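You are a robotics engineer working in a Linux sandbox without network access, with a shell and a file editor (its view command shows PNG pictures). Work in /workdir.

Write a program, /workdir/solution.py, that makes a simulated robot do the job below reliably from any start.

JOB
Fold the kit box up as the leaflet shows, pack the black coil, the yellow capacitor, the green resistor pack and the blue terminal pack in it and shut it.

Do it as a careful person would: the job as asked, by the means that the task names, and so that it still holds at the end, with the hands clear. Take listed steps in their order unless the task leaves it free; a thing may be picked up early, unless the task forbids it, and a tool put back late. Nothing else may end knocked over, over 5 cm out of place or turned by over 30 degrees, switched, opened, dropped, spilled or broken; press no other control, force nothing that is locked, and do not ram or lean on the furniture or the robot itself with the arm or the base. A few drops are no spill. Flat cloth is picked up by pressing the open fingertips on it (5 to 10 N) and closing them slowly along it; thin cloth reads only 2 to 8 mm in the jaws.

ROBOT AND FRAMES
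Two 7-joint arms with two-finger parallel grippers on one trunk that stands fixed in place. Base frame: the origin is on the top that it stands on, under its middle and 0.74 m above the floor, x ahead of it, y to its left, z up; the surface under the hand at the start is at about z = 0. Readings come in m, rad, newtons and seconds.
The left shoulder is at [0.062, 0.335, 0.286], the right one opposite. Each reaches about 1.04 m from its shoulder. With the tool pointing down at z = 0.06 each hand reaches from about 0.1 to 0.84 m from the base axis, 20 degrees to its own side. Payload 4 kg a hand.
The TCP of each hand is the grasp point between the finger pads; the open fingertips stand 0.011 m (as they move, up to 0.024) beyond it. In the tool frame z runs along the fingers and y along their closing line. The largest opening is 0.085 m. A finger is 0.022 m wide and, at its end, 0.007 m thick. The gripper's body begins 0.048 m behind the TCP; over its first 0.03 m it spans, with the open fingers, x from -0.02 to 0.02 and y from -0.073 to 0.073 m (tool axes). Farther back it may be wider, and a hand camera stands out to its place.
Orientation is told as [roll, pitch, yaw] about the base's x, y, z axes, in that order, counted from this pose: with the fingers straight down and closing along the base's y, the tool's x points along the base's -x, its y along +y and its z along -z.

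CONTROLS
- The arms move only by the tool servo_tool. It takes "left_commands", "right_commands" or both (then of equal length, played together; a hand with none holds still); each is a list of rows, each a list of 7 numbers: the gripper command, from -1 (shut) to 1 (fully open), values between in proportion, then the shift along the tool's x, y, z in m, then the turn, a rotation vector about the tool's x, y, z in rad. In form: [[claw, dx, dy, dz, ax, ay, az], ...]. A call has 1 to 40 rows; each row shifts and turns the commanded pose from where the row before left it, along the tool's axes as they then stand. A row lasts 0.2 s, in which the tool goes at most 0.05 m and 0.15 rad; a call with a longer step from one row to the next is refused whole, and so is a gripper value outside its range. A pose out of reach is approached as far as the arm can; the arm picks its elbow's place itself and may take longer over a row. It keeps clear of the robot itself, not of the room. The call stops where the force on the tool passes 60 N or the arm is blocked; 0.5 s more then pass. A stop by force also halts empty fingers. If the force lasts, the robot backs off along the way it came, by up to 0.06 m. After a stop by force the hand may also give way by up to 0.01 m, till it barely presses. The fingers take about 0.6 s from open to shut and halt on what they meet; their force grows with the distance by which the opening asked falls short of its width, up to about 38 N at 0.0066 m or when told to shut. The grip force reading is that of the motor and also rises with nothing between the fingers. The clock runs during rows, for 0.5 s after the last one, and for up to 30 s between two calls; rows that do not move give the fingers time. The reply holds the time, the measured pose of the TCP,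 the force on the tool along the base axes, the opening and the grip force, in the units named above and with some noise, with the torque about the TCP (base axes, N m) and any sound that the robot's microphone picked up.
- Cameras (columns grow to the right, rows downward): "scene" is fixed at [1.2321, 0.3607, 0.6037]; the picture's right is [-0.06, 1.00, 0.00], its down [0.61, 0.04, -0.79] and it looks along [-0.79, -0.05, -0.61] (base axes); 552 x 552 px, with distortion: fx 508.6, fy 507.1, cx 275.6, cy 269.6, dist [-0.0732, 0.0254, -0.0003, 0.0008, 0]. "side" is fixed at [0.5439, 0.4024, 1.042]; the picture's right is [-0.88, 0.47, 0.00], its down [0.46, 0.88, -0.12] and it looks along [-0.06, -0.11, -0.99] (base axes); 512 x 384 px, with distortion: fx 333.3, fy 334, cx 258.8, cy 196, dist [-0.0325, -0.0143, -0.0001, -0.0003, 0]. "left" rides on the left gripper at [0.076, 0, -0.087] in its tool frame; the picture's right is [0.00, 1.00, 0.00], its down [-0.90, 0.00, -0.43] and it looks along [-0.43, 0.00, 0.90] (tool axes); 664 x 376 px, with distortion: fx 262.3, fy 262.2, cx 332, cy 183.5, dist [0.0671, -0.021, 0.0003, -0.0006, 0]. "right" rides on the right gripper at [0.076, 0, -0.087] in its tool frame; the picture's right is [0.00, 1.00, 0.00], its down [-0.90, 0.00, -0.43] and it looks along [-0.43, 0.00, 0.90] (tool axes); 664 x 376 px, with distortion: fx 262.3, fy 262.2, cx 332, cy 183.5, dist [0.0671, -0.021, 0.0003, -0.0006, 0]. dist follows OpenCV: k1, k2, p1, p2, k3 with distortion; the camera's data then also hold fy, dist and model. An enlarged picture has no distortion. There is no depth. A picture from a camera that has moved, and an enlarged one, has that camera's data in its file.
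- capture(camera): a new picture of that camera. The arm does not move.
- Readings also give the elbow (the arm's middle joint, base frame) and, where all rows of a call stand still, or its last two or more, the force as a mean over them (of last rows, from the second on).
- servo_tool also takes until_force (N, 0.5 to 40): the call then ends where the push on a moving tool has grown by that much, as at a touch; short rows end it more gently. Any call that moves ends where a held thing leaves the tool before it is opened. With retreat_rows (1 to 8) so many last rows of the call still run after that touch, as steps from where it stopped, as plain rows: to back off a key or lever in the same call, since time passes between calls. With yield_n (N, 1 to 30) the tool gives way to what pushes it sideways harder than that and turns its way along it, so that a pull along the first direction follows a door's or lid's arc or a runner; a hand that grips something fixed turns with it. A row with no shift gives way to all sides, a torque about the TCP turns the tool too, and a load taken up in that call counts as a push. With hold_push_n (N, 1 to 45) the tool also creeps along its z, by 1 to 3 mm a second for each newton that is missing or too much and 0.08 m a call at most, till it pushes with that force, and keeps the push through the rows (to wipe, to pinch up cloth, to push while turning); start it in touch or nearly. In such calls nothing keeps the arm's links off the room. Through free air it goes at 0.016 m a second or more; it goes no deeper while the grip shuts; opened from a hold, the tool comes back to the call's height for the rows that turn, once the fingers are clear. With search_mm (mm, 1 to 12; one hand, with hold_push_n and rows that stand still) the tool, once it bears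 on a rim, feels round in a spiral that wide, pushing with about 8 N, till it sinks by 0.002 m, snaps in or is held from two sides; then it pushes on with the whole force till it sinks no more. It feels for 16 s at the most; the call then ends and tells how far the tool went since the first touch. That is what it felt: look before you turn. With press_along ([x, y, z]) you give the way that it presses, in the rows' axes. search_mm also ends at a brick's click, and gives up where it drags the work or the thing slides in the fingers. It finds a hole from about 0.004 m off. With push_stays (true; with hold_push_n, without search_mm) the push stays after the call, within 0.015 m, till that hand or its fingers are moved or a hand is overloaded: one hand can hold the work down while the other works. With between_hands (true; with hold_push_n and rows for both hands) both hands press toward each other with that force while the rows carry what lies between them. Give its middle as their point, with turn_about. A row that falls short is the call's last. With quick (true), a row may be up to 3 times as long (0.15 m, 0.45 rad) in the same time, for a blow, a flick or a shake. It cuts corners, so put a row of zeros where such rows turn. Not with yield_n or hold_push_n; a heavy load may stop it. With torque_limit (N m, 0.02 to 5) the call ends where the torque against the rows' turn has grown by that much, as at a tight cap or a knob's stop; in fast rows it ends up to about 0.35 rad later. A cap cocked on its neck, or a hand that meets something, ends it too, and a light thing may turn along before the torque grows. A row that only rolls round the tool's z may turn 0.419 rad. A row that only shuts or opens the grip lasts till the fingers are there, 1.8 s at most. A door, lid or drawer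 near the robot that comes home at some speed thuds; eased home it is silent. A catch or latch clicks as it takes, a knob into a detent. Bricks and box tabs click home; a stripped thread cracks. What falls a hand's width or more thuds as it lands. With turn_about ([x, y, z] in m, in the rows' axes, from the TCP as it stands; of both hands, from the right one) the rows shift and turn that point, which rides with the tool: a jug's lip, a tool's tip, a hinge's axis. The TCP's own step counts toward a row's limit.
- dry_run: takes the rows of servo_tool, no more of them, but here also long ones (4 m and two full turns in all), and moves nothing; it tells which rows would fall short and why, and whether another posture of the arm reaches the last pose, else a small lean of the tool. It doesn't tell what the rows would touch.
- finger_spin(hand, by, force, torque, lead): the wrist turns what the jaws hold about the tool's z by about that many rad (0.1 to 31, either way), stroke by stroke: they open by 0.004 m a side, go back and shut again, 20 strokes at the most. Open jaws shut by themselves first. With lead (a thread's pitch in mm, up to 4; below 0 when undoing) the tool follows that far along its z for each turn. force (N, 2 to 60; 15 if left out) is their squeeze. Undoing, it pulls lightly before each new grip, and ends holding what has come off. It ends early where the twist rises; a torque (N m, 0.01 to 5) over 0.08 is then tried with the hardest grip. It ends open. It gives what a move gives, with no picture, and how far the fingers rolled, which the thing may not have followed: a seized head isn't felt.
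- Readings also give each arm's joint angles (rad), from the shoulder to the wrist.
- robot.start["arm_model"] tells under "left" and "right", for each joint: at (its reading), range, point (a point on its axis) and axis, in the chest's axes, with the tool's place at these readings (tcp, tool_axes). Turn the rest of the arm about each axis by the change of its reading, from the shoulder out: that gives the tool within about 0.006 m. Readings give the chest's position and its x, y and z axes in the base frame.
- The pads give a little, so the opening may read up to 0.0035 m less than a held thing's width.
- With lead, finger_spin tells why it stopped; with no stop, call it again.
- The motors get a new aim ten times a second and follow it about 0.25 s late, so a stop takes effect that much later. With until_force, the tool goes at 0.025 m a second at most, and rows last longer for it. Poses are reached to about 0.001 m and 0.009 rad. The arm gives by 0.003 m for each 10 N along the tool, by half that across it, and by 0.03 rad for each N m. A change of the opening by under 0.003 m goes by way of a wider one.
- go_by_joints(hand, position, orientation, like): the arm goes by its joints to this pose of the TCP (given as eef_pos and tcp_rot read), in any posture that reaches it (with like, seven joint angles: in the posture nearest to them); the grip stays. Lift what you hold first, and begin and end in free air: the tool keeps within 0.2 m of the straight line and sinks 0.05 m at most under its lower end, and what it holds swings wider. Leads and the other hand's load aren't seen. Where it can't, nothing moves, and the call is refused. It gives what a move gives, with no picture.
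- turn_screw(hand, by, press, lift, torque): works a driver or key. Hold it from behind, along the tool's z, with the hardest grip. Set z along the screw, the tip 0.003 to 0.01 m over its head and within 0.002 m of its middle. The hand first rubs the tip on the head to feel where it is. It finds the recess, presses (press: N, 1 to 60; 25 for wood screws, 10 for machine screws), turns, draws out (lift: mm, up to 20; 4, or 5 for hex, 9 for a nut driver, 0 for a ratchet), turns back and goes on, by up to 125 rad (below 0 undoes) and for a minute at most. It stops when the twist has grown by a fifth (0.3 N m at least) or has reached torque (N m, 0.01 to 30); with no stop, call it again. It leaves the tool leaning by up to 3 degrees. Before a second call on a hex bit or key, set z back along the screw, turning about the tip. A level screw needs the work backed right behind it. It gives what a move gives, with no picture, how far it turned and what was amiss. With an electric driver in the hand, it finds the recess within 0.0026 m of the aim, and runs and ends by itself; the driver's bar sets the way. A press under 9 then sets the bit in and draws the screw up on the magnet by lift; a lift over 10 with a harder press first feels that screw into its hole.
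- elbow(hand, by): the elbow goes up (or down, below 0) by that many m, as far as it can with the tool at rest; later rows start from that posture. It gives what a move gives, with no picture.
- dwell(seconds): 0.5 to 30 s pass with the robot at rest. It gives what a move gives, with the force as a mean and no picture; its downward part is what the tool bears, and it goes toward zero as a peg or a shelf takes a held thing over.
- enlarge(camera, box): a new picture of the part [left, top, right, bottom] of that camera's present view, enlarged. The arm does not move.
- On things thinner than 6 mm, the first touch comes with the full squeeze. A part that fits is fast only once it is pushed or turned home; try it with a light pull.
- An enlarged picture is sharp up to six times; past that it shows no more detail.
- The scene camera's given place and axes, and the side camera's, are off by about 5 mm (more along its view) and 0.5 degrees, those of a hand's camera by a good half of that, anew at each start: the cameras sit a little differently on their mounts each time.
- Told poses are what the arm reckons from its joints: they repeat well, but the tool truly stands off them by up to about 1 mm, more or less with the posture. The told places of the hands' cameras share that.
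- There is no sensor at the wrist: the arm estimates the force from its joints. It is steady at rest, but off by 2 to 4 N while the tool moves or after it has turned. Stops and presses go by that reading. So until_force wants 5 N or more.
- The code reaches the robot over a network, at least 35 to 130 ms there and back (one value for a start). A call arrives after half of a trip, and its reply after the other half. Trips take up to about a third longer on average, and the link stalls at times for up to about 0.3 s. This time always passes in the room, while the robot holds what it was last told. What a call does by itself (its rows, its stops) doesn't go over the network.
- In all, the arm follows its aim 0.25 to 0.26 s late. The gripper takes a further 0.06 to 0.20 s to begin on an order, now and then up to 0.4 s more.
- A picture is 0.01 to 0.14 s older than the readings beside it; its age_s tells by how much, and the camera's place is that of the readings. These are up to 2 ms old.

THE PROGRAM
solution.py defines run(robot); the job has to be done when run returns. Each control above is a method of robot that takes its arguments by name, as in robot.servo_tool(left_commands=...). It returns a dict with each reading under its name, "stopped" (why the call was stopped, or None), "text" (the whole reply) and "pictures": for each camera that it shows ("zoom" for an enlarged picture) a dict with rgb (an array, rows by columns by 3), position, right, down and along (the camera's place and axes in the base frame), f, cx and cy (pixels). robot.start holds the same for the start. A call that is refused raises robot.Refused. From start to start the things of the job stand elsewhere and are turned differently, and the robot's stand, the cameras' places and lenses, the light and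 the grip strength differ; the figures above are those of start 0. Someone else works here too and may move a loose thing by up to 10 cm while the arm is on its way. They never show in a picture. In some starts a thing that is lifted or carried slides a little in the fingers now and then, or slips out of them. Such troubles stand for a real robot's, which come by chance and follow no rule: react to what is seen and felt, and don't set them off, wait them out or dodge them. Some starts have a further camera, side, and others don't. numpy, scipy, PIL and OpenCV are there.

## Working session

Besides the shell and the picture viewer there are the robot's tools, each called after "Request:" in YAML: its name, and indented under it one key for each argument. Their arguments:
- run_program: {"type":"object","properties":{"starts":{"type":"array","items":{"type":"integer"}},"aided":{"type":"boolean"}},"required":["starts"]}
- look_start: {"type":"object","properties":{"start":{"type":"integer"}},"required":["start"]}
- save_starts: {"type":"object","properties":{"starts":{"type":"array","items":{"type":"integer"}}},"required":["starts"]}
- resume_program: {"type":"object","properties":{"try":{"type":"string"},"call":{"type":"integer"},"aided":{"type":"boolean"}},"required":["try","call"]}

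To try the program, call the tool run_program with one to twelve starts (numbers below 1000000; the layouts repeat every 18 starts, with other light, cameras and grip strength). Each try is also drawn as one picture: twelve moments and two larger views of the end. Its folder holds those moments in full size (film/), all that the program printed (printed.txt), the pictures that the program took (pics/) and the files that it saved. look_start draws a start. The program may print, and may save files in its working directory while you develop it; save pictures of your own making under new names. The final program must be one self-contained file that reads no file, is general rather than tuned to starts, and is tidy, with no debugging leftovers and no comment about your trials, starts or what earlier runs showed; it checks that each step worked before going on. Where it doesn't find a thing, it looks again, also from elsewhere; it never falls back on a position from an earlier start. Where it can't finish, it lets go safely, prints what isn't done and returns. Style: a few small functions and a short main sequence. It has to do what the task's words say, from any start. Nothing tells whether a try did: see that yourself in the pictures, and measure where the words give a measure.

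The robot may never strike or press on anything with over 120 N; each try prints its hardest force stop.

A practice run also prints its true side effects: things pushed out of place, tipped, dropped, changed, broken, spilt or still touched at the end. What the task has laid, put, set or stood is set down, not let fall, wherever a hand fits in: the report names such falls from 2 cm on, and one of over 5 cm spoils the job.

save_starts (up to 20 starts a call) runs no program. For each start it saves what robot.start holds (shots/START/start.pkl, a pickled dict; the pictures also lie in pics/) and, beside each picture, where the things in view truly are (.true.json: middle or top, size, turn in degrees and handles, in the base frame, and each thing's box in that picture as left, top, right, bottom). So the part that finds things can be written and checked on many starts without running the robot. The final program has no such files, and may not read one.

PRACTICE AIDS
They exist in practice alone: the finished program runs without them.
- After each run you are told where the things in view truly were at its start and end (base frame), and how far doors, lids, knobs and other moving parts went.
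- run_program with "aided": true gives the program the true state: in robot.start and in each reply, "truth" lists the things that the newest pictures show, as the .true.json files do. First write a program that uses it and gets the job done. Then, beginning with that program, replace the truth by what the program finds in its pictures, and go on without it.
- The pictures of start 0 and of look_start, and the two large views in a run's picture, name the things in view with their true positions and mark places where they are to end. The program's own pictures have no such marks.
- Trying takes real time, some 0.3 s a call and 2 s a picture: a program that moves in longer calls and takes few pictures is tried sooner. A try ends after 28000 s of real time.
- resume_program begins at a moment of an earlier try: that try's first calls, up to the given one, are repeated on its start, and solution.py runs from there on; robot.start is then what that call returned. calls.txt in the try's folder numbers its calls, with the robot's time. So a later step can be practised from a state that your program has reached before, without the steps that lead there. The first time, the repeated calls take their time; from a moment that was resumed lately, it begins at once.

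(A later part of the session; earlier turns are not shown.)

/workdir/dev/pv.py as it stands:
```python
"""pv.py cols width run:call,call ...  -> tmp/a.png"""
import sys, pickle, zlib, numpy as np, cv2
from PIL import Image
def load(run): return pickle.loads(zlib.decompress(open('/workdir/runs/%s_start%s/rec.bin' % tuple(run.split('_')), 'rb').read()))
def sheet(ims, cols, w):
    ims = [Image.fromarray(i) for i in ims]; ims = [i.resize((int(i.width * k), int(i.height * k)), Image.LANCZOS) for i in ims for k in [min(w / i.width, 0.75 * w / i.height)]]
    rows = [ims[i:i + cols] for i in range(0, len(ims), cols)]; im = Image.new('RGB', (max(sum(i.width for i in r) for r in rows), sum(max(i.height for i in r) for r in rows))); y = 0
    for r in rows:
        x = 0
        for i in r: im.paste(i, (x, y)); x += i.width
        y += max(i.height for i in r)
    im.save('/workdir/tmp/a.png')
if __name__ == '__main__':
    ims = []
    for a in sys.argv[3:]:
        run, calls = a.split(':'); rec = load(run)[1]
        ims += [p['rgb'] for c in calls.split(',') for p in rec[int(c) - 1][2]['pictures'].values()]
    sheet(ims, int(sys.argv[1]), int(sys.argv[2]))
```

```bash
cd /workdir; cat src/e_fold.py src/z_main.py
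```

```text
# ---------------------------------------------------------------- folding the tray
# Card springs back by about half, so every crease is first bent well past where it is to stand.

def pin(box, s, heights, opening=0.05):
    """Open fingertips over one half of the base; heights below zero press it on the table."""
    return [box.tips(vec(0, s * 0.045, z), upright(s * 90, s * 90, 13), opening, edge=0.008) for z in heights]


def pinned(rig, s, work, start):
    """One hand holds the base down while the one on side s, setting out from start, does the work."""
    rig.move(**{HAND[-s]: pin(rig.box, -s, (0.08, 0.04, 0.012, 0.007, 0.005, 0.002, -0.004, -0.011)), HAND[s]: [start]})
    held = rig.box
    locate(rig)
    if length(rig.box.origin - held.origin) > 0.012:
        raise Blocked('the box has moved')
    work(rig, s)
    rig.go(HAND[-s], pin(held, -s, (0, 0.01, 0.08), 0.06))


def nail(box, outward, along=0.0, lean=0):
    """Shut fingers with their narrow side to the box: a waypoint for (distance from the middle, height)."""
    return lambda out, z: box.tips(out * heading(outward) + along * heading(outward + 90) + z * Z,
                                   upright(outward, outward, lean), edge=-0.011)


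def arc(at, crease, radius, angles):
    return [at(crease + radius * cs(a)[0], 0.0003 + radius * cs(a)[1]) for a in angles]


def hook(rig, hand, outward, along, crease, edge):
    """Press on the cut edge of a flat panel and lever it up, so that the fingers can then get under it."""
    at = nail(rig.box, outward, along)
    rig.go(hand, [at(edge + 0.008, z) for z in (0.085, 0.05, 0.012, 0.003, 0, -0.0005)]
           + [at(edge + d, -0.0005) for d in (0.004, -0.001, -0.006, -0.006)])
    felt = rig.box.local(Frame(*rig.pose(hand)[:2]).point(vec(-0.011, 0, tip(0)))) @ heading(outward) - edge
    rig.state['box'] = rig.state['box'] + np.clip(felt, -0.003, 0.003) * heading(rig.state['box'][2] + outward)
    at, radius = nail(rig.box, outward, along), edge - crease - 0.009
    rig.go(hand, arc(at, crease, radius, (-1, -1, 3, 8, 14, 21, 28, 36, 44, 52, 60)) + arc(at, crease, radius + 0.012, [58])
           + [at(edge + 0.006, 0.055), at(edge + 0.008, 0.02), at(edge + 0.008, 0.003)])


def bend_side(rig, s):
    hook(rig, HAND[s], s * 90, 0, 0.0864, 0.1378)
    at = nail(rig.box, s * 90)
    rig.go(HAND[s], arc(at, 0.0864, 0.046, [4]) + arc(at, 0.0864, 0.04, range(15, 136, 15))
           + arc(at, 0.0864, 0.042, (148, 158, 160, 160, 160, 160, 140, 120, 100, 80)) + [at(0.098, 0.08)])


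def raise_side(rig, s):
    pinned(rig, s, bend_side, nail(rig.box, s * 90)(0.146, 0.12))


def bend_ears(rig, s):
    def at(end, deg, z=0.019):
        c, n = cs(deg)
        off = 0.0015 + 0.008 * abs(n) + 0.011 * abs(c)
        return rig.box.tips(vec(end * (0.088 + 0.038 * c + off * n), s * (0.0905 - 0.038 * n + off * c), z), upright(s * 90))

    for end in (-1, 1):
        sweep = (-45, -30, *range(0, 141, 20), 155, 165, 168, 168, 168, 168, 150, 120, 95, 70)
        rig.go(HAND[s], [at(end, -45, 0.085), at(end, -45, 0.075), *[at(end, a) for a in sweep], at(end, 65, 0.085)])


def turn_ears_in(rig, s):
    pinned(rig, s, bend_ears, rig.box.tips(vec(-0.1, s * 0.125, 0.12), upright(s * 90)))


def on_side_wall(box, s, *ways):
    """Waypoints astride a side wall, each given in mm as (distance from the middle, height, opening)."""
    return [box.tips(vec(-30, s * v, z) / 1000, upright(0), opening / 1000) for v, z, opening in ways]


def raise_front(rig):
    """The right hand holds its side wall upright. The left nudges the other side wall in, raises the
    front wall against the ears and rolls the inner wall over them, and stays on it."""
    box, nudge = rig.box, nail(rig.box, 90, -0.04)
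    rig.move(right=on_side_wall(box, -1, (96, 70, 40), (96, 25, 40), (86.4, 25, 20), *[(86.4, 25, 0)] * 6,
                                (86.4, 19, 0), (86.4, 14, 0)), left=[nudge(0.115, 0.08)])
    rig.go('left', [nudge(v, 0.035) for v in (0.115, 0.1, 0.088, 0.088, 0.11)] + [nudge(0.11, 0.085), nail(box, 0)(0.2, 0.13)])
    rig.state['right_side'] = 90
    locate(rig)
    hook(rig, 'left', 0, -0.015, 0.146, 0.198)
    at = nail(rig.box, 0, 0.04, 10)
    rig.go('left', [at(0.21, 0.008), at(0.203, 0.006), at(0.196, 0.006)]
           + arc(lambda u, z: at(u, z - 0.011), 0.0893, 0.104, (12, 17, 24, 32, 42, 54, 66, 78, 90, 100, 100, 100)))
    rig.go('left', [at(u / 1000, z / 1000) for u, z in ((80, 80), (87, 72), (85, 72), (79, 72), (71, 69), (66, 64), (63, 58),
                                                        (63, 58), (62, 52), (62, 52), (61, 47), (61, 47), (60, 43), (60, 43))])


def roll_inner_wall(rig):
    """The right hand takes over astride the front wall and wipes the inner wall down. The left holds
    its side wall upright meanwhile, so that its ear does not jam under the inner wall."""
    box, at = rig.box, nail(rig.box, 0, 0.04, 10)

    def astride(*ways):
        return [box.tips(vec(u, -52, z) / 1000, rot(Y, tilt) @ upright(-90, -90, lean), opening / 1000, X)
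                for u, z, opening, tilt, lean in ways]

    rig.go('right', on_side_wall(box, -1, (86.4, 24, 0), *[(86.4, 25, 42)] * 3, (90, 85, 42))
           + [box.tips(vec(0, -0.1, 0.09), upright(-90, -90, 20), 0.055)]
           + astride((110, 75, 55, 10, 20), *[(110, 58, 55, 10, 20)] * 3, (109, 44, 55, 10, 20), (102, 45, 48, 10, 20),
                     *[(96, 46, 42, 10, 20)] * 2))
    rig.go('left', [at(0.066, 0.06), at(0.07, 0.075), nail(box, 0, 0.11, 10)(0.075, 0.1)]
           + on_side_wall(box, 1, (88, 80, 40), (88, 70, 40), (88, 25, 40), (86.4, 25, 20), *[(86.4, 25, 0)] * 5))
    rig.go('right', astride(*[(96, 50, 42, 10, 20)] * 3, (97, 42, 42, 10, 14), (97, 37, 38, 6, 8), (101, 31, 38, 2, 2),
                            (98, 26, 34, 0, 0), (99, 22, 34, 0, 0), (95, 17, 30, 0, 0), (95, 12, 30, 0, 0), (96, 6, 30, 0, 0)))
    rig.go('left', on_side_wall(box, 1, *[(86.4, 25, 40)] * 4, (86.4, 90, 40)))


def lock_tabs(rig):
    """Pinch the inner wall home, with both hands if one is too weak. The right hand then holds it there
    lightly while the left presses on it till its tabs click in."""
    def wall(hand, *ways):
        turn = upright(-90) if hand == 'right' else upright(90, 90, 12)
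        rig.go(hand, [rig.box.tips(vec(u, SIDE[hand] * 51, z) / 1000, turn, opening / 1000)
                      for u, z, opening, rows in ways for _ in range(rows)])

    rig.go('left', [rig.box.tips(vec(0.088, 0.09, 0.1), upright(90, 90, 12))])
    for depth in (43, 40, 38, 38):
        wall('right', (83, 6, 20, 2), (86, 6, 12, 2), (88, 6, 0, 5))
        if rig.opening('right') > 0.0105:
            wall('left', (88, 70, 38, 4), (88, 8, 38, 1), (88, 8, 0, 8), (88, 8, 30, 4), (88, 70, 30, 1))
        if rig.opening('right') < 0.0105:
            wall('right', (88, 6, 9, 2))
            wall('left', (87, 70, 0, 4), (87, 58, 0, 1), (87, 52, 0, 1), (87, depth, 0, 2))
            wall('left', (87, 70, 0, 1))
        if rig.clicks:
            return wall('right', (88, 7, 30, 4), (88, 80, 30, 1))
        wall('right', (81, 6, 29, 4))
    raise Unfinished('the tabs of the inner wall did not click in')


def make_front(rig):
    rig.clicks = 0
    raise_front(rig)
    roll_inner_wall(rig)
    lock_tabs(rig)


# ---------------------------------------------------------------- the back wall, wings and flap

def on_front_wall(box, z=0.022, opening=0.0):
    return box.tips(vec(0.088, -0.02, z), upright(-90, -90, 25), opening)


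def tip_tray(rig):
    """The right hand tips the tray forward by its front wall, which lifts the lid off the table.
    Where its arm would have to stretch out low for that, it draws the tray back as well."""
    box, pose = rig.box, rig.state['box']
    back = min(0.05, 1.2 * lack(0.68, rig.posture('right', on_front_wall(box.pitched(24)))[0])) * heading(pose[2])
    rig.move(right=[on_front_wall(box, z, 0.04) for z in (0.07, 0.07, 0.022)] + [on_front_wall(box)] * 5,
             left=[box.tips(vec(-0.05, 0.2, 0.2), upright(0, 90, 30), 0.06)])
    rig.state['box'] = pose - back
    rig.move(right=[on_front_wall(lying(pose - back * a / 24).pitched(a)) for a in (4, 9, 15, 21, 24)],
             left=[rig.box.pitched(24).tips(vec(-0.21, 0.18, -0.005), axes(X, -Y), 0.06)])
    locate(rig, pitch=24)
    if rig.state['pitch'] < 15:
        raise Blocked('the tray did not tip')


def crease_back(rig):
    """Gripping the lid through its wing, bend the lid's crease a little and stand the back wall up."""
    tray = rig.box.pitched(rig.state['pitch'])

    def at(back, lid, v=0.06, opening=0.0):
        return tray.folded(back=back, lid=lid).tips(vec(-0.21, v, 0.0015), axes(X, -Y), opening)

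    rig.go('left', [at(-2, -2, 0.063, 0.06)] + [at(-2, -2)] * 5)
    for bends in (((0, 15), (0, 30), (0, 45)), ((12, 40), (24, 35), (36, 30), (48, 27), (60, 25), (70, 25), (80, 25), (88, 25), (94, 20))):
        rig.go('left', [at(*bend) for bend in bends])
    rig.go('left', [at(80, 20), at(66, 18), at(52, 16), *[at(41, 15)] * 2, *[at(41, 15, 0.06, 0.05)] * 4, at(41, 15, 0.16, 0.05)])
    locate(rig, back=40, lid=14)


def crease_wings_and_flap(rig):
    lid = rig.box.pitched(rig.state['pitch']).folded(back=rig.state['back'], lid=rig.state['lid'])

    def wing(s, deg, u=-0.272, opening=0.002):
        return lid.folded(**{HAND[s] + '_wing': deg}).tips(vec(u, s * 0.112, 0.0015), axes(s * Y, X), opening)

    def flap(deg, v=0.054, opening=0.002):
        return lid.folded(flap=deg).tips(vec(-0.347, v, 0.0015), rot(Z, 18) @ axes(X, -Y), opening)

    rig.go('left', [lid.tips(vec(-0.3, 0.16, 0), rot(Z, 18) @ axes(X, -Y), 0.05)])
    for s in (-1, 1):
        rig.go('left', [lid.tips(vec(-0.39, 0.06, 0), axes(Z, X), 0.06), wing(s, 0, -0.38, 0.06), wing(s, 0, opening=0.06)] + [wing(s, 0)] * 5)
        rig.go('left', [wing(s, a) for a in (*range(15, 91, 15), 100, 110, 110, 95, 80, 65, 50)]
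               + [wing(s, 50, opening=0.025)] * 4 + [wing(s, 50, -0.38, 0.025)])
    rig.go('left', [flap(0, 0.145, 0.06), flap(0, opening=0.06)] + [flap(0)] * 5)
    rig.go('left', [flap(a) for a in (15, 30, 45, 60, 75, 92, 92, 92, 75, 58, 42)] + [flap(42, opening=0.025)] * 4 + [flap(42, 0.15, 0.025)])


def set_tray_down(rig):
    box = rig.box
    rig.move(right=[on_front_wall(box.pitched(a)) for a in (18, 12, 6, 2, 0, 0)] + [on_front_wall(box, z, 0.04) for z in (0.022,) * 4 + (0.1,)],
             left=[box.tips(vec(-0.05, 0.2, 0.27), upright(0))])
    rig.state['pitch'] = 0


def crease_lid(rig):
    try:
        tip_tray(rig)
        crease_back(rig)
        crease_wings_and_flap(rig)
    except Blocked:
        rig.go('left', [(wrist(rig.aim['left'], back), rig.aim['left'][1], 0.04) for back in (0, 0, 0, 0.1)])
        raise
    finally:
        set_tray_down(rig)


# ---------------------------------------------------------------- packing and shutting

CORNERS = dict(zip(PARTS, (0.056 * heading(135), 0.056 * heading(-45), 0.048 * heading(-135), 0.048 * heading(45))))


def lay_in_tray(rig, name, grip):
    """Set a gripped part down in its own corner, after a look at the tray and at whether it has slid in the fingers."""
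    hand, corner, slid = grip[0], CORNERS[name], np.zeros(3)
    for _ in range(3):
        spot = rig.box.point(corner) - slid
        grip = carry(rig, name, grip, spot, rig.state['box'][2] + wrap(bearing(corner), 180), grip[2])
        locate(rig, [hand])
        slid = off_centre(rig, name, hand, OVER_TRAY)
        if length(rig.box.point(corner) - slid - spot) < 0.007:
            break
    set_down(rig, name, grip, spot + 0.003 * Z)


def pack(rig, table, name):
    """Put a part in the tray, or on a handier spot first if the hand has to lean far for it or it stands on edge."""
    grip = take(rig, table, name, best_grip(rig, table, name)[:1])
    if grip and 0 <= grip[2] <= 15 and not on_edge(rig.state, name):
        lay_in_tray(rig, name, grip)
    elif grip:
        tray = rig.box.point(np.r_[FLAT[FLAT[:, 0] < 0.13], CAMERA_ROOM[CAMERA_ROOM[:, 0] < 0.1]])
        lay_down(rig, table, name, grip, table.free_spot(name, tray, grip[0], 0.68))
    rise(rig)


def on_wing(box, s, back, lid, out=0.0, off=0.0):
    """Fingers astride a wing's crease: one rests on the lid, the other folds the wing in."""
    lean = 30 - ramp(lid, 57, 70) * (3 + 300 * out)
    turn = rot(X, s * lean) @ rot(Y, np.clip(170 - back - lid, 0, 45)) @ axes(-X, Z)
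    return box.folded(back=back, lid=lid).tips(vec(-0.275, s * (0.032 + out), -off), turn, 0.045, -s * Y, 0.011)


def tuck_wings(rig):
    """Push the lid up from behind, then bring it down with both wings held in."""
    box = rig.box

    def behind(back, lid, up=0.0):
        panel = Frame().folded(back=back, lid=lid)
        p = panel.point(vec(-0.316, -0.025, 0)) - 0.015 * Z if back + lid < 90 else panel.point(vec(-0.301, -0.025, 0))
        return box.tips(p + up * Z, upright(0, -90, np.clip(back + lid - 60, 0, 50) / 2), edge=0.011)

    rig.move(right=[box.tips(vec(-0.15, -0.15, 0.27), upright(0)), behind(24, 11, 0.14), behind(24, 11)], left=[on_wing(box, 1, 86, 32, 0.1, 0.03)])
    rig.go('right', [behind(*w) for w in ((32, 14), (42, 17), (52, 21), (62, 25), (70, 28), (78, 30), (86, 32))])
    rig.go('left', [on_wing(box, 1, 86, 32, 0.033, off) for off in (0.03, 0)])
    rig.go('right', [behind(74, 29)] + [on_wing(box, -1, 86, 32, 0.033, off) for off in (0.03, 0)])
    for bends in (((86, 32, 0.018), (86, 32, 0.009), (86, 32)), ((88, 39), (89, 46), (90, 53), (90, 57), (90, 61), (90, 65), (90, 70))):
        rig.move(0.01, **{hand: [on_wing(box, s, *bend) for bend in bends] for s, hand in HAND.items()})
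    rig.move(**{hand: [on_wing(box, s, 90, 70, 0.017)] for s, hand in HAND.items()})


def tuck_flap(rig):
    """With one hand always on the lid, the right backs the box while the left folds the flap in and shuts the lid."""
    box = rig.box

    def backing(off=0.0, u=-0.217):
        return box.folded(back=90, lid=70).tips(vec(u, -0.02, -off), rot(Y, -10) @ axes(Y, Z), 0.08, -X)

    def on_flap(lid, out=0.0, off=0.0, opening=0.045, tilt=30):
        return box.folded(back=90, lid=lid).tips(vec(-0.259 - out, 0, -off), rot(Y, tilt) @ axes(Y, Z), opening, X)

    rig.go('right', [on_wing(box, -1, 90, 70, 0.017, 0.045), backing(0.06, -0.195), backing(0, -0.195), backing()])
    rig.go('left', [on_wing(box, 1, 90, 70, 0.017, 0.045), on_flap(70, 0.049, 0.05), on_flap(70, 0.049)])
    rig.go('left', [on_flap(70, out) for out in (0.036, 0.027, 0.018, 0.009, 0)])
    rig.go('left', [on_flap(lid) for lid in (72, 74, 76, 78, 80, 81)])
    rig.go('left', [on_flap(81, 0.012, 0, 0.06)] * 3 + [on_flap(81, 0.018, 0, 0.075, tilt) for tilt in (30, 30, 20, 10)])
    rig.go('left', [on_flap(lid, 0.018, 0, 0.075, 5) for lid in (84, 87, 89, 91, 91)])
    rig.move(left=[on_flap(91, 0.018, 0.02, 0.075, 5), on_flap(91, 0.04, 0.06, 0.075, 5)], right=[backing(0.01, -0.2), backing(0.06, -0.17)])


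def shut(rig):
    tuck_wings(rig)
    tuck_flap(rig)




# ---------------------------------------------------------------- the job

def fold(rig, table, action, angles, *arguments):
    """Do one step of the leaflet, and again if its creases do not then stand at about the given angles."""
    for _ in range(3):
        make_room(rig, table)
        attempt(rig, action, *arguments)
        short = locate(rig, **angles)
        if not short:
            return
    raise Unfinished('these creases are not folded: ' + ', '.join(short))


def seen_in_tray(rig):
    """How far from its corner each part lies that is seen in the tray from right above."""
    rig.move(left=[rig.box.tips(0.2 * Z, upright(0), 0.085)], right=[parked('right')])
    pics = [rig.picture('scene'), rig.picture('left')]
    return {name: length((rig.box.point(corner) - rig.state[name])[:2])
            for name, corner in CORNERS.items() if find(rig, name, pics) and inside(rig, name)}


def pack_all(rig, table):
    """Pack part after part, and go back to any that has fallen or is not seen in its corner."""
    tries, astray = dict.fromkeys(PARTS, 0), list(PARTS)
    while astray:
        name = min(astray, key=lambda part: (tries[part] // 7, part not in rig.fallen))
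        tries[name] += 1
        attempt(rig, pack, table, name)
        locate(rig)
        seen = seen_in_tray(rig)
        astray = [part for part in PARTS if tries[part] < 14 and (seen.get(part, 1) > 0.016 or part in rig.fallen)]
    hover(rig)
    if len(seen) < len(PARTS):
        raise Unfinished('these parts are not in the box: ' + ', '.join(PARTS.keys() - seen))


STEPS = {
    'raise the left side': (fold, raise_side, dict(left_side=74, left_front_ear=-11, left_back_ear=-11), 1),
    'raise the right side': (fold, raise_side, dict(right_side=74, right_front_ear=-11, right_back_ear=-11), -1),
    'turn the left ears in': (fold, turn_ears_in, dict(left_side=68, left_front_ear=84, left_back_ear=84), 1),
    'turn the right ears in': (fold, turn_ears_in, dict(right_side=68, right_front_ear=84, right_back_ear=84), -1),
    'lock the front wall': (fold, make_front, dict(left_side=89, right_side=89, front=90, top=82, inner=98)),
    'crease the lid': (fold, crease_lid, dict(back=32, lid=14, left_wing=52, right_wing=52, flap=42)),
    'pack the parts': (pack_all,),
    'shut the box': (fold, shut, dict(back=90, lid=90, left_wing=88, right_wing=88, flap=88)),
}


def run(robot):
    rig, to_do = Rig(robot), list(STEPS)
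    try:
        table = survey(rig)
        hover(rig)
        locate(rig)
        for name, (step, *arguments) in STEPS.items():
            step(rig, table, *arguments)
            to_do.remove(name)
    except (Unfinished, Blocked, robot.Refused) as reason:
        print(f'Stopped: {reason}. Not done: {", ".join(to_do)}.')
        with contextlib.suppress(Blocked, robot.Refused):
            let_go(rig)
```

```bash
cd /workdir; cat src/a_geometry.py src/b_vision.py
```

```text
"""Fold the kit box as its leaflet shows, pack the four parts in it and shut it.

Lengths are in metres and angles in degrees. The box frame lies under the middle of the base:
u points to the front wall, v to the left of u and z up.
"""
import contextlib
import re

import cv2
import numpy as np
from scipy import fft, ndimage
from scipy.spatial import KDTree
from scipy.spatial.transform import Rotation

X, Y, Z = np.eye(3)
FINGERS_DOWN = np.diag([-1.0, 1, -1])
HAND = {1: 'left', -1: 'right'}
SIDE = {'left': 1, 'right': -1}
OTHER = {'left': 'right', 'right': 'left'}
CELL, CELLS, CORNER = 0.005, 288, np.array([-0.3, -0.72, 0])  # the grid of table maps
GROUND = CORNER + CELL * np.moveaxis(np.mgrid[:CELLS, :CELLS, :1][..., 0], 0, -1)

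PARTS = {'black coil': (0.048, 0.048, 0.021), 'yellow capacitor': (0.046, 0.032, 0.021),
         'green resistor pack': (0.066, 0.036, 0.018), 'blue terminal pack': (0.062, 0.044, 0.021)}
LOW, OVER_TRAY = 0.032, 0.075  # how high the parts are carried


class Unfinished(Exception):
    """The job cannot be carried on."""


class Blocked(Exception):
    """A move did not get to its end."""


# ---------------------------------------------------------------- geometry

def vec(*values):
    return np.array(values, float)


def cs(deg):
    return np.cos(np.radians(deg)), np.sin(np.radians(deg))


def heading(deg):
    return vec(*cs(deg), 0)


def bearing(v):
    return np.degrees(np.arctan2(v[1], v[0]))


def length(v):
    return np.linalg.norm(v, axis=-1)


def wrap(deg, period=360):
    return (deg + period / 2) % period - period / 2


def rot(axis, deg):
    return cv2.Rodrigues(axis * np.radians(deg))[0]


def axes(x, z):
    return np.array([x, np.cross(z, x), z]).T


def upright(camera, toward=0, lean=0):
    """Tool axes with the fingers down, the camera on one heading and the wrist leaning to another."""
    return rot(heading(toward + 90), lean) @ rot(Z, camera + 180) @ FINGERS_DOWN


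def tip(opening):
    """How far the fingertips stand beyond the TCP."""
    return np.sqrt(0.0575 ** 2 - (opening / 2 - 0.0055) ** 2) - 0.0328


def wrist(waypoint, behind=0.31):
    return waypoint[0] - behind * waypoint[1][:, 2]


class Frame:
    def __init__(self, origin=np.zeros(3), turn=np.eye(3)):
        self.origin, self.turn = origin, turn

    def point(self, p):
        return self.origin + np.asarray(p) @ self.turn.T

    def local(self, p):
        return (p - self.origin) @ self.turn

    def hinged(self, pivot, axis, deg):
        turn = rot(axis, deg)
        return Frame(self.point(pivot - turn @ pivot), self.turn @ turn)

    def pitched(self, deg):
        """The frame of the tray when it is tipped about its front edge."""
        return self.hinged(0.0928 * X, Y, deg)

    def folded(self, **angles):
        """The frame that rides with the last of a chain of folded panels."""
        for name, deg in angles.items():
            self = self.hinged(*PANELS[name][1:3], deg)
        return self

    def tips(self, p, turn, opening=0.0, finger=np.zeros(3), edge=0.0):
        """The waypoint that puts the fingertips, or the one on the side given by finger, at p."""
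        across = np.sign(turn[:, 1] @ finger) * opening / 2
        return self.point(p - turn @ vec(edge, across, tip(opening))), self.turn @ turn, opening


def lying(pose):
    return Frame(vec(pose[0], pose[1], 0), rot(Z, pose[2]))


def rim(corners, *heights):
    """Points round the lower and the upper face of a prism."""
    ring = np.concatenate([np.linspace(a, b, int(length(b - a) / 0.005) + 1, endpoint=False)
                           for a, b in zip(corners, np.roll(corners, -1, 0))])
    return np.array([np.c_[ring, np.full(len(ring), z)] for z in heights])


def blank():
    """The panels of the blank, drawn in mm: name -> (parent, point on the crease, its axis, rim)."""
    across = {'base': (None, (-91.3, 86.4), (91.3, 86.4)),
              'front': ('base', (91.3, 88.2), (142.4, 88.2)),
              'top': ('front', (142.4, 85), (149.4, 85)),
              'inner': ('top', (149.4, 84), (198.5, 81)),
              'back': ('base', (-91.3, 88.2), (-142.4, 88.2)),
              'lid': ('back', (-142.4, 83), (-316, 83)),
              'flap': ('lid', (-316, 78), (-358, 67))}
    panels = {name: (parent, (half[0][0], 0), -np.sign(half[0][0]) * Y, half + [(u, -v) for u, v in half[::-1]])
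              for name, (parent, *half) in across.items()}
    wing = vec((-310, 82.2), (-294, 125.5), (-198, 125.5), (-177, 120), (-160, 105), (-150, 82.2))
    for s, name in HAND.items():
        panels[name + '_wing'] = 'lid', (0, s * 82.2), s * X, wing * (1, s)
        panels[name + '_side'] = 'base', (0, s * 86.4), s * X, vec((-88, 86.4), (88, 86.4), (88, 138), (-88, 138)) * (1, s)
        for e, end in ((1, '_front'), (-1, '_back')):
            ear = vec((88.2, 89.5), (146, 89.5), (146, 126), (127, 136), (88.2, 136)) * (e, s)
            panels[name + end + '_ear'] = name + '_side', (e * 88.2, 0), -e * Y, ear
    return {name: (parent, vec(*crease, 1.5) / 1000, axis, rim(vec(*corners) / 1000, 0, 0.003))
            for name, (parent, crease, axis, corners) in panels.items()}


PANELS = blank()
SQUARE, ROUND = vec((1, 1), (-1, 1), (-1, -1), (1, -1)) / 2, np.c_[cs(np.arange(0, 360, 11.25))] / 2
COIL = (rim(0.048 * ROUND, 0, 0.002), rim(0.043 * ROUND, 0.002, 0.019),  # flange, winding
        rim(0.048 * ROUND, 0.019, 0.021), rim(SQUARE * (0.032, 0.014), 0.021, 0.021))  # flange, label
TUMBLES = np.eye(3), rot(X, 180), rot(X, 90), rot(X, -90), rot(Z, 90) @ rot(Y, 90)  # how a part can lie


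def size(state, name):
    return np.round(abs(state[name, 'tumble']) @ PARTS[name], 3)


def on_edge(state, name):
    return size(state, name)[2] > min(PARTS[name])


def shape(thing, state):
    """The rims of the convex pieces of the box or of a part, in the base frame."""
    if thing in PARTS:
        long, wide, high = PARTS[thing]
        pieces = COIL if thing == 'black coil' else [rim(SQUARE * (long, wide), 0, high)]
        middle = Frame(vec(*state[thing][:2], size(state, thing)[2] / 2), rot(Z, state[thing][2]) @ state[thing, 'tumble'])
        pieces = [middle.point(points - high / 2 * Z) for points in pieces]
        return [points for points in pieces if points[..., 2].max() > 0.003]
    frames = {'base': lying(state['box']).pitched(state['pitch'])}
    for name, (parent, pivot, axis, _) in list(PANELS.items())[1:]:
        frames[name] = frames[parent].hinged(pivot, axis, state[name])
    return [frame.point(PANELS[name][3]) for name, frame in frames.items()]


# ---------------------------------------------------------------- vision

def project(pic, points, state):
    """Pixels of points, allowing for how the camera really sits on its mount."""
    d = (points - pic['position']) @ np.array([pic['right'], pic['down'], pic['along']]).T
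    mount = state.get(pic.get('camera'), np.zeros(6))
    d = d @ cv2.Rodrigues(mount[3:])[0] + mount[:3]
    xy = d[..., :2] / np.maximum(d[..., 2:], 0.02)
    k1, k2 = pic.get('dist', (0, 0))[:2]
    r2 = np.minimum((xy ** 2).sum(-1, keepdims=True), 2.5)
    return xy * (1 + r2 * (k1 + r2 * k2)) * (pic['f'], pic.get('fy', pic['f'])) + (pic['cx'], pic['cy'])


def sample(image, pixels, outside=np.nan):
    return ndimage.map_coordinates(image, [pixels[..., 1], pixels[..., 0]], order=1, cval=outside)


def blur(image, sigma):
    return cv2.GaussianBlur(image.astype(np.float32), (0, 0), sigma)


def ramp(value, zero, one):
    return np.clip((value - zero) / (one - zero), 0, 1)


def develop(pic, camera, casts):
    """Add log colours relative to the table's, which is the coldest large surface in view."""
    r, g, b = cv2.split(np.log(blur(pic['rgb'], 0.8) + 8))
    lit, warm = (g > np.log(70)) & (g < np.log(240)), r - b
    if camera not in casts:
        table = lit & (abs(warm - np.percentile(warm[lit], 8)) < 0.05)
        casts[camera] = np.median((r - g)[table]), np.median((g - b)[table])
    red, green = casts[camera]
    level = np.median(np.r_[g[lit & (abs(warm - red - green) < 0.03)], np.full(2000, np.log(145))])
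    return {**pic, 'cx': pic['cx'] - 0.5, 'cy': pic['cy'] - 0.5, 'camera': camera, 'size': g.shape,
            'tones': (r - g - red, g - b - green, g - level)}


def colour(pic, thing):
    """How much each pixel looks like the thing, from 0 to 1. The coil is known by its winding and its label."""
    if thing in pic:
        return pic[thing]
    red, green, light = pic['tones']
    centimetre = 0.01 * pic['f'] / pic['position'][2]
    if thing == 'table':
        like = (abs(blur(red + green, 1.5)) < 0.06) & (light > -1.2) & (light < 0.3) & (pic['rgb'][..., 1] < 232)
    elif thing == 'box':
        like = ramp(green + red / 2, 0.05, 0.29) * ramp(green, 0.6, 0.45) * ramp(red, -0.15, -0.05)
    elif thing == 'black coil':
        grey = ramp(blur(abs(red) + abs(green), centimetre / 4), 0.3, 0.2)
        alone = ramp(blur(grey * ramp(light, 0.25, 0.4), 3 * centimetre), 0.22, 0.12)
        spot = light - ndimage.grey_opening(light, int(1.6 * centimetre))
        label = grey * alone * ramp(spot, 0.1, 0.35) * ramp(light + spot / 2, 0.05, 0.4)
        like = np.maximum(label, ramp(red - 0.6 * green, 0.04, 0.1) * ramp(red, 0.15, 0.3))
    else:
        like = {'yellow capacitor': ramp(green - red, 0.27, 0.58) * ramp(red, -0.15, -0.08),
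                'green resistor pack': ramp(red, -0.05, -0.3) * ramp(green, 0.03, 0.1),
                'blue terminal pack': ramp(green, -0.1, -0.3) * ramp(red, -0.05, -0.15)}[thing]
        near = ndimage.distance_transform_edt(blur(like, 1) < 0.4) < 4 * centimetre
        like = np.maximum(like, near * ramp(light, 0.2, 0.4) * ramp(green, 0.2, 0.15) / 2)
    pic[thing] = like.astype(np.float32)
    return pic[thing]


def silhouette(pic, thing, state):
    """The pixels that should have the thing's colour. The coil's black flanges only cover what is behind them."""
    mask = np.zeros(pic['size'], np.float32)
    for points in sorted(shape(thing, state), key=lambda piece: -length(piece.mean((0, 1)) - pic['position'])):
        flange = thing == 'black coil' and length(points[0, 0] - points[0].mean(0)) > 0.023
        hull = cv2.convexHull((project(pic, points, state).reshape(-1, 2) * 8).astype(np.int32))
        cv2.fillConvexPoly(mask, hull, int(not flange), shift=3)
    return mask


def hidden(pic, arms):
    """The pixels that the arms, given as chains of points, may cover."""
    mask = np.zeros(pic['size'], np.uint8)
    for point in arms:
        depth = (point - pic['position']) @ pic['along']
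        if depth > 0.1:
            cv2.circle(mask, project(pic, point, {}).astype(int).tolist(), int(0.06 * pic['f'] / depth), 1, -1)
    return mask


def looking_down(position):
    """The camera at a given place whose picture is the grid of table maps."""
    cy, cx, f = (position - CORNER) / CELL
    return {'position': position, 'right': Y, 'down': X, 'along': -Z, 'f': f, 'cx': cx, 'cy': cy, 'size': (CELLS, CELLS)}


def search(pics, thing, state, yaws, region):
    """The pose in a region of the table at which the thing's silhouette matches the pictures best."""
    maps = [sample(colour(pic, thing) * (1 - 0.6 * pic['hidden']), project(pic, GROUND, state), 0) for pic in pics]
    spectra = [fft.rfft2(image - blur(image, 5)) for image in maps]
    cell = tuple(((state[thing] - CORNER)[:2] / CELL).astype(int))
    found = []
    for yaw in yaws:
        guess = {**state, thing: GROUND[cell] + yaw * Z}
        masks = [silhouette(looking_down(pic['position']), thing, guess) for pic in pics]
        match = fft.irfft2(sum(spectrum * fft.rfft2(mask).conj() for spectrum, mask in zip(spectra, masks)))
        match = np.roll(match, cell, (0, 1))[region]
        found.append((match.max(), *GROUND[region][match.argmax(), :2], yaw))
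    return vec(*max(found)[1:])


def gauge(pics, state, crease):
    """The angle of a crease whose silhouette matches best; the expected one where the pictures don't tell."""
    contrasts = [(colour(pic, 'box') - blur(colour(pic, 'box'), 6)) / 2.4 for pic in pics]

    def match(deg):
        masks = [silhouette(pic, 'box', {**state, crease: deg}) for pic in pics]
        return sum(map(np.vdot, contrasts, masks)) - 4 * np.sqrt(abs(deg - state[crease]))

    return max(np.arange(state[crease], min(state[crease], 0) - 4, -4), key=match)


def outline(pic, thing, state, reach):
    """For each rim point: its outward normal in the picture (in metres a pixel, zero if it is not on
    the outline) and the place along that normal at which the thing's colour ends (NaN if unseen)."""
    rims = [project(pic, points, state) for points in shape(thing, state)]
    at = np.concatenate(rims, 1)
    normal = np.concatenate([np.roll(r, 1, 1) - np.roll(r, -1, 1) for r in rims], 1)[..., ::-1] * (1, -1)
    normal /= length(normal)[..., None] + 1e-9
    mask = silhouette(pic, thing, state)
    normal *= np.nan_to_num(np.trunc(1.1 * (sample(mask, at - 2 * normal) - sample(mask, at + 2 * normal))))[..., None]
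    pixel = (np.concatenate(shape(thing, state), 1) - pic['position']) @ pic['along'] / pic['f']
    on = normal.any(-1) & (pixel * pic['f'] > 0.05) & (sample(pic['hidden'], at, 1) == 0)
    steps = np.linspace(-1, 1, 41)
    line = at[on, None] + normal[on, None] * (steps * reach / pixel[on, None])[..., None]
    drop = np.nan_to_num(sum(np.sign(k) * sample(colour(pic, thing), line - k * normal[on, None]) for k in (-3, -1, 1, 3)))
    best = (drop * (1 - 0.3 * steps ** 2)).argmax(1)
    normal *= (on * pixel)[..., None]
    edge = np.full(on.shape, np.nan)
    edge[on] = np.where((drop.max(1) > 0.45) & (best % 40 > 0), (line[range(len(best)), best] * normal[on]).sum(-1), np.nan)
    return normal, edge


def fit(pics, thing, state, slack, reaches=(0.02, 0.012, 0.006, 0.005)):
    """Move the entries of the state named in slack till the thing's outline lies on its edges in the
    pictures. Returns the new state and the share of the outline that each picture bears out."""
    cuts = np.cumsum([np.size(s) for s in slack.values()])

    def moved(x):
        return {**state, **{k: state[k] + s * part.squeeze() for (k, s), part in zip(slack.items(), np.split(x, cuts))}}

    def misses(x):
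        now = moved(x)
        points = np.concatenate(shape(thing, now), 1)
        return np.concatenate([((project(pic, points, now) * normal).sum(-1) - edge)[np.isfinite(edge)]
                               for pic, (normal, edge) in zip(pics, seen)])

    x, unit = np.zeros(cuts[-1]), np.eye(cuts[-1])
    for reach in reaches:
        seen = [outline(pic, thing, moved(x), reach) for pic in pics]
        miss = left = misses(x)
        slope = np.array([misses(x + 0.01 * e) - miss for e in unit]) / 0.01
        for _ in range(8):
            weighted = slope / (1 + (4 * left / reach) ** 2) ** 2 / 0.003 ** 2
            step = -np.linalg.solve(weighted @ slope.T + unit, weighted @ miss + x)
            left = miss + step @ slope
        x = x + step
    hits = np.split(abs(left) < 0.0025, np.cumsum([np.isfinite(edge).sum() for _, edge in seen]))
    return moved(x), [hit.sum() / (8 + normal.any(-1).sum()) for hit, (normal, _) in zip(hits, seen)]
```

```bash
cd /workdir; cat dev/wrap2.py dev/mk2.sh tmp/j.py; ls runs/065_start410; grep -n "broken\|Stopped\|STOP\|reach" runs/065_start410/log.txt | cut -c1-400 | head -20
```

```text
# ---------------- development wrapper ----------------
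import pickle as _pk, builtins as _b, traceback as _tb, zlib as _z, sys as _sys, time as _t
np.set_printoptions(precision=1, suppress=True, linewidth=200)
_log = open('log.txt', 'w')
_NM = {'left side': 'right_side', 'right side': 'left_side', 'front wall': 'front', 'wall top': 'top', 'inner wall': 'inner', 'back wall': 'back', 'lid': 'lid', 'lid flap': 'flap',
       'left lid wing': 'right_wing', 'right lid wing': 'left_wing', 'left front ear': 'right_front_ear', 'right front ear': 'left_front_ear', 'left back ear': 'right_back_ear', 'right back ear': 'left_back_ear'}
_ab = lambda n: ''.join(w[0] for w in n.split('_')) if '_' in n else n.split()[0][:5]
class _Dev:
    def __init__(s, robot):
        s._r = robot; s.Refused = robot.Refused; s.rec = []; s.old = []; s.T = {}; s.shown = {}; s.fresh = set()
        if RESUME:
            s.start, old, *_ = _pk.loads(_z.decompress(open('/workdir/runs/%s/rec.bin' % RESUME[0], 'rb').read())); s.old = old[:RESUME[1]]
        else:
            s.start = robot.start
        s.truth(s.start)
    def truth(s, r):
        now = {t['name'].replace('kit box ', ''): t for t in r.get('truth', [])}; out = []; new = {}
        for n, t in now.items():
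            if n in _NM: new[_NM[n]] = t['now']
            elif n in PARTS or n == 'leaflet': new[n] = vec(*t['centre'][:2], t['yaw'], t['centre'][2], t['tilt'])
            elif n == 'kit box':
                c = vec(*t['centre'][:2]); ref = {'left side': -90, 'right side': 90, 'front wall': 0, 'back wall': 180}
                zs = sum(complex(*(vec(*now[k]['pivot'][:2]) - c)) * np.exp(-1j * np.radians(a)) for k, a in ref.items() if k in now) + 0.1 * np.exp(1j * np.radians(t['yaw'] - 90))
                yaw = np.degrees(np.angle(zs)); c = c - heading(yaw)[:2] * (0.0928 * (1 - cs(t['tilt'])[0]) + 0.0015 * cs(t['tilt'])[1])
                new['box'] = vec(*c, yaw, t['centre'][2], t['tilt']); new['pitch'] = t['tilt']
        s.T.update(new); s.fresh = set(new)
        for n, v in new.items():
            o = s.shown.get(n, v * 0)
            if np.size(v) == 1:
                if abs(v - o) > 2.5 and n != 'pitch': out.append('%s=%.0f' % (_ab(n), v)); s.shown[n] = v
            elif np.max(abs(v - o) / ((0.003, 0.003, 1.5, 0.003, 2) if n not in PARTS else (0.012, 0.012, 8, 0.003, 3))) > 1:
                out.append('%s(%.0f,%.0f,%.0f y%.0f t%.0f)' % (_ab(n), v[0] * 1000, v[1] * 1000, v[3] * 1000, v[2], v[4])); s.shown[n] = v
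        return ' '.join(out)
    def __getattr__(s, name):
        def call(**kw):
            n = len(s.rec)
            if n < len(s.old):
                nm, k, r = s.old[n]
                if nm != name or any(np.shape(k.get(a)) != np.shape(b) or (not isinstance(b, str) and not np.allclose(k[a], b, atol=3e-4)) for a, b in kw.items()): _b.print('REPLAY MISMATCH', n + 1, nm, name, file=_log)
                if n == len(s.old) - 1 and not isinstance(r, str):
                    q = s._r.start
                    for h in ('left', 'right'):
                        if h + '_eef_pos' in r and h + '_eef_pos' in q and np.linalg.norm(np.subtract(q[h + '_eef_pos'], r[h + '_eef_pos'])) > 0.004: _b.print('DIVERGED', h, q[h + '_eef_pos'], r[h + '_eef_pos'])
                s.rec.append(s.old[n])
            else:
                try: r = getattr(s._r, name)(**kw)
                except s.Refused as e: r = str(e)
                s.rec.append((name, kw, r))
            f = _sys._getframe(1)
            while f.f_code.co_name in ('move', 'go', 'picture', 'views', 'unwind'): f = f.f_back
            if isinstance(r, str): _say(f.f_code.co_name, 'REFUSED', r[:200]); raise s.Refused(r)
            tr = s.truth(r); ex = [('HELD' if 'held thing' in r['stopped'] else 'STOP ' + r['stopped'][:90])] if r.get('stopped') else []
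            ex += ['%s:%s' % (k[:24], str(r[k])[:110]) for k in r if 'heard' in k or 'reach' in k]
            if name == 'dry_run': pass
            elif 'pictures' not in r or not r['pictures']:
                hs = ' '.join('%s%.0f F%s' % (h[0].upper(), r[h + '_opening'] * 1000, ','.join('%.0f' % x for x in r[h + '_contact_force'])) for h in ('left', 'right'))
                _say('%.0fs %s:%d' % (r['time'], f.f_code.co_name, f.f_lineno - f.f_code.co_firstlineno), hs, *ex, '|', tr)
            elif tr or ex: _say('   pic', *ex, '|', tr)
            return r
        return call
_dev = None
def _say(*a):
    if len(_dev.rec) >= len(_dev.old) or LOUD: _b.print('[%d]' % len(_dev.rec), *a, file=_log); _log.flush()
_find, _fit, _shares, _finds = find, fit, [], []
def fit(*a, **k):
    r = _fit(*a, **k); _shares.append(" ".join("%d" % (100 * x) for x in r[1])); return r
def find(rig, thing, *a, **k):
    _shares.clear(); was = dict(rig.state); ok = _find(rig, thing, *a, **k); T, st = _dev.T, rig.state; e = ''
    _finds.append(dict(n=len(_dev.rec), who=_sys._getframe(2).f_code.co_name, thing=thing, was=was, now=dict(st), T=dict(T), casts=rig.casts, slack=(a[1:] or [None])[0], pics=[{k: v for k, v in p.items() if k not in ('tones', 'table', 'box', *PARTS)} for p in a[0]]))
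    if thing in T: e = 'err %.1f %.1f %.1f' % (*(st[thing][:2] - T[thing][:2]) * 1000, wrap(st[thing][2] - T[thing][2], {'box': 360, 'black coil': 0.01}.get(thing, 180)))
    else: e = 'at %.0f %.0f %.1f' % (*st[thing][:2] * 1000, st[thing][2])
    if thing == 'box': e += ' ' + ' '.join('%s %.0f%s' % (_ab(n), st[n], '/%.0f' % T[n] if n in T else '') for n in [*PANELS, 'pitch'] if abs(st[n] - T.get(n, 0)) > 2.5)
    _say('   see', _ab(thing), '[%s]' % '; '.join(_shares), e, '' if ok else 'LOST'); return ok
_run = run
def run(robot):
    global _dev
    _dev = _Dev(robot)
    try: _run(_dev)
    except Exception: _b.print(_tb.format_exc(), file=_log); _b.print('CRASH', _tb.format_exc()[-600:])
    finally:
        _log.flush(); open('rec.bin', 'wb').write(_z.compress(_pk.dumps((_dev.start, _dev.rec, _finds)), 1))
LOUD = False
#!/bin/bash
# usage: [R="try call"] [FINAL=1] mk2.sh
cd /workdir/src
( cat [a-z]_*.py; if [ -z "$FINAL" ]; then if [ -n "$R" ]; then set -- $R; echo "RESUME = ('$1', $2)"; else echo "RESUME = None"; fi; cat ../dev/wrap2.py; echo "$EXTRA"; fi ) > /workdir/solution.py; python3 -m py_compile /workdir/solution.py; date
import sys; sys.path.insert(0,'/workdir/dev')
from pv import load
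import numpy as np
np.set_printoptions(precision=2, suppress=True, linewidth=200)
s,rec,_=load(sys.argv[1])
for n in map(int,sys.argv[2:]):
    r=rec[n-1][2] if n else s
    print(n,*[('%s p%s e%s j%s'%(h[0],np.array(r[h+'_eef_pos']),np.array(r[h+'_elbow']),np.degrees(r[h+'_joint angles']).round().astype(int))) for h in ('left','right')])
calls.txt
film
film.png
log.txt
pics
printed.txt
rec.bin
solution.py
197:[257] 473s take:18 L54 F-1,-0,-1 R85 F0,0,0 left hand out of reach, :row 2 (row 2: the arm would meet the robot's body; short by 0.037 m and 0.0 rad) | 
198:[258] 475s rise:3 L70 F-0,0,0 R85 F1,0,0 STOP stopped in row 7 (left hand): the arm was blocked (arm near the other arm); the commanded  | 
199:[259] 477s rise:3 L85 F1,1,0 R85 F-0,-0,-0 STOP stopped in row 6 (right hand): the arm was blocked (arm near the other arm); the commanded left hand out of reach, :row 6 (row 6: the arm would meet the other arm; short by 0.018 m and 0.0 rad) | 
```

```bash
cd /workdir; sed -n 165,200p runs/065_start410/log.txt | cut -c1-260; python3 tmp/j.py 065_410 236 242 246 250 251 252 253 254 255 256 257 258 259 2>&1 | cut -c1-260
```

```text
[192]    see yello [41 41; 37 41] at 31 -232 8.7 
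[192]    see green [81 0] at 331 -402 121.0 
[192]    see blue [81 77] at 50 -144 155.5 
[195] 416s take:5 L85 F-1,-2,2 R70 F-0,0,0 | 
[197]    see black [13 24; 0 2] at 331 -252 -36.6 LOST
[198] 419s rise:3 L85 F-1,-2,2 R85 F-0,1,-0 | 
[199] 422s look_round:6 L85 F-1,-2,2 R85 F0,2,-0 | 
[200] 425s look_round:6 L85 F0,-2,-0 R85 F-0,3,-0 | 
[203] 430s look_round:8 L85 F-0,-3,-1 R85 F0,1,-0 | 
[206]    see black [82 83 83 81 74] at 330 -254 -43.6 
[208] 434s take:5 L85 F-0,-1,-0 R70 F-2,2,1 | 
[210]    see black [11 86] at 330 -254 -43.0 
[211] 436s take:17 L85 F-0,-1,0 R70 F-1,2,0 | 
[212] 439s take:18 L85 F0,0,0 R70 F-1,-1,-1 | 
[213] 441s take:20 L85 F0,0,0 R48 F-1,-0,-1 | 
[214]    see black [82] at 329 -253 -43.3 
[215] 445s carry:13 L85 F0,2,-0 R48 F1,-2,-2 | 
[217]    see box [83 64] at 310 23 -35.9 front 90 top 81 inner 98 back 32 lid 18 flap 38 lw 53 ls 88 lfe 86 lbe 84 rw 49 rs 90 rfe 85 rbe 83 
[218]    see black [79] at 301 77 -142.3 
[219] 450s set_down:3 L85 F-0,-0,-1 R48 F1,0,2 | 
[220] 452s set_down:8 L85 F-1,-0,-1 R56 F0,-1,0 | 
[221] 454s rise:3 L85 F-1,-0,-1 R71 F0,-0,0 | 
[222] 456s hover:11 L85 F-0,0,3 R85 F-1,-0,-0 | 
[225]    see box [81 85 92] at 310 23 -35.9 front 90 top 81 inner 98 back 32 lid 18 flap 38 lw 53 ls 89 lfe 86 lbe 83 rw 50 rs 90 rfe 86 rbe 83 
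[226] 460s seen_in_tray:2 L85 F1,0,0 R85 F-3,2,-0 | 
[228]    see black [19 87] at 298 79 -141.6 
[228]    see yello [41 43; 43 44] at 31 -231 12.0 
[228]    see green [81 0] at 331 -402 121.4 
[228]    see blue [80 79] at 49 -144 156.4 
[253] 469s take:5 L54 F-3,-3,3 R85 F2,0,-1 | 
[255]    see yello [77 63] at 33 -225 6.1 
[256] 470s take:17 L54 F-2,-2,4 R85 F1,-0,-1 | 
[257] 473s take:18 L54 F-1,-0,-1 R85 F0,0,0 left hand out of reach, :row 2 (row 2: the arm would meet the robot's body; short by 0.037 m and 0.0 rad) | 
[258] 475s rise:3 L70 F-0,0,0 R85 F1,0,0 STOP stopped in row 7 (left hand): the arm was blocked (arm near the other arm); the commanded  | 
[259] 477s rise:3 L85 F1,1,0 R85 F-0,-0,-0 STOP stopped in row 6 (right hand): the arm was blocked (arm near the other arm); the commanded left hand out of reach, :row 6 (row 6: the arm would meet the other arm; short by 0.018 m and 0.0 rad) | 
Traceback (most recent call last):
  File "/workdir/tmp/j.py", line 8, in <module>
    print(n,*[('%s p%s e%s j%s'%(h[0],np.array(r[h+'_eef_pos']),np.array(r[h+'_elbow']),np.degrees(r[h+'_joint angles']).round().astype(int))) for h in ('left','right')])
                                               ~^^^^^^^^^^^^^^
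KeyError: 'left_eef_pos'
```

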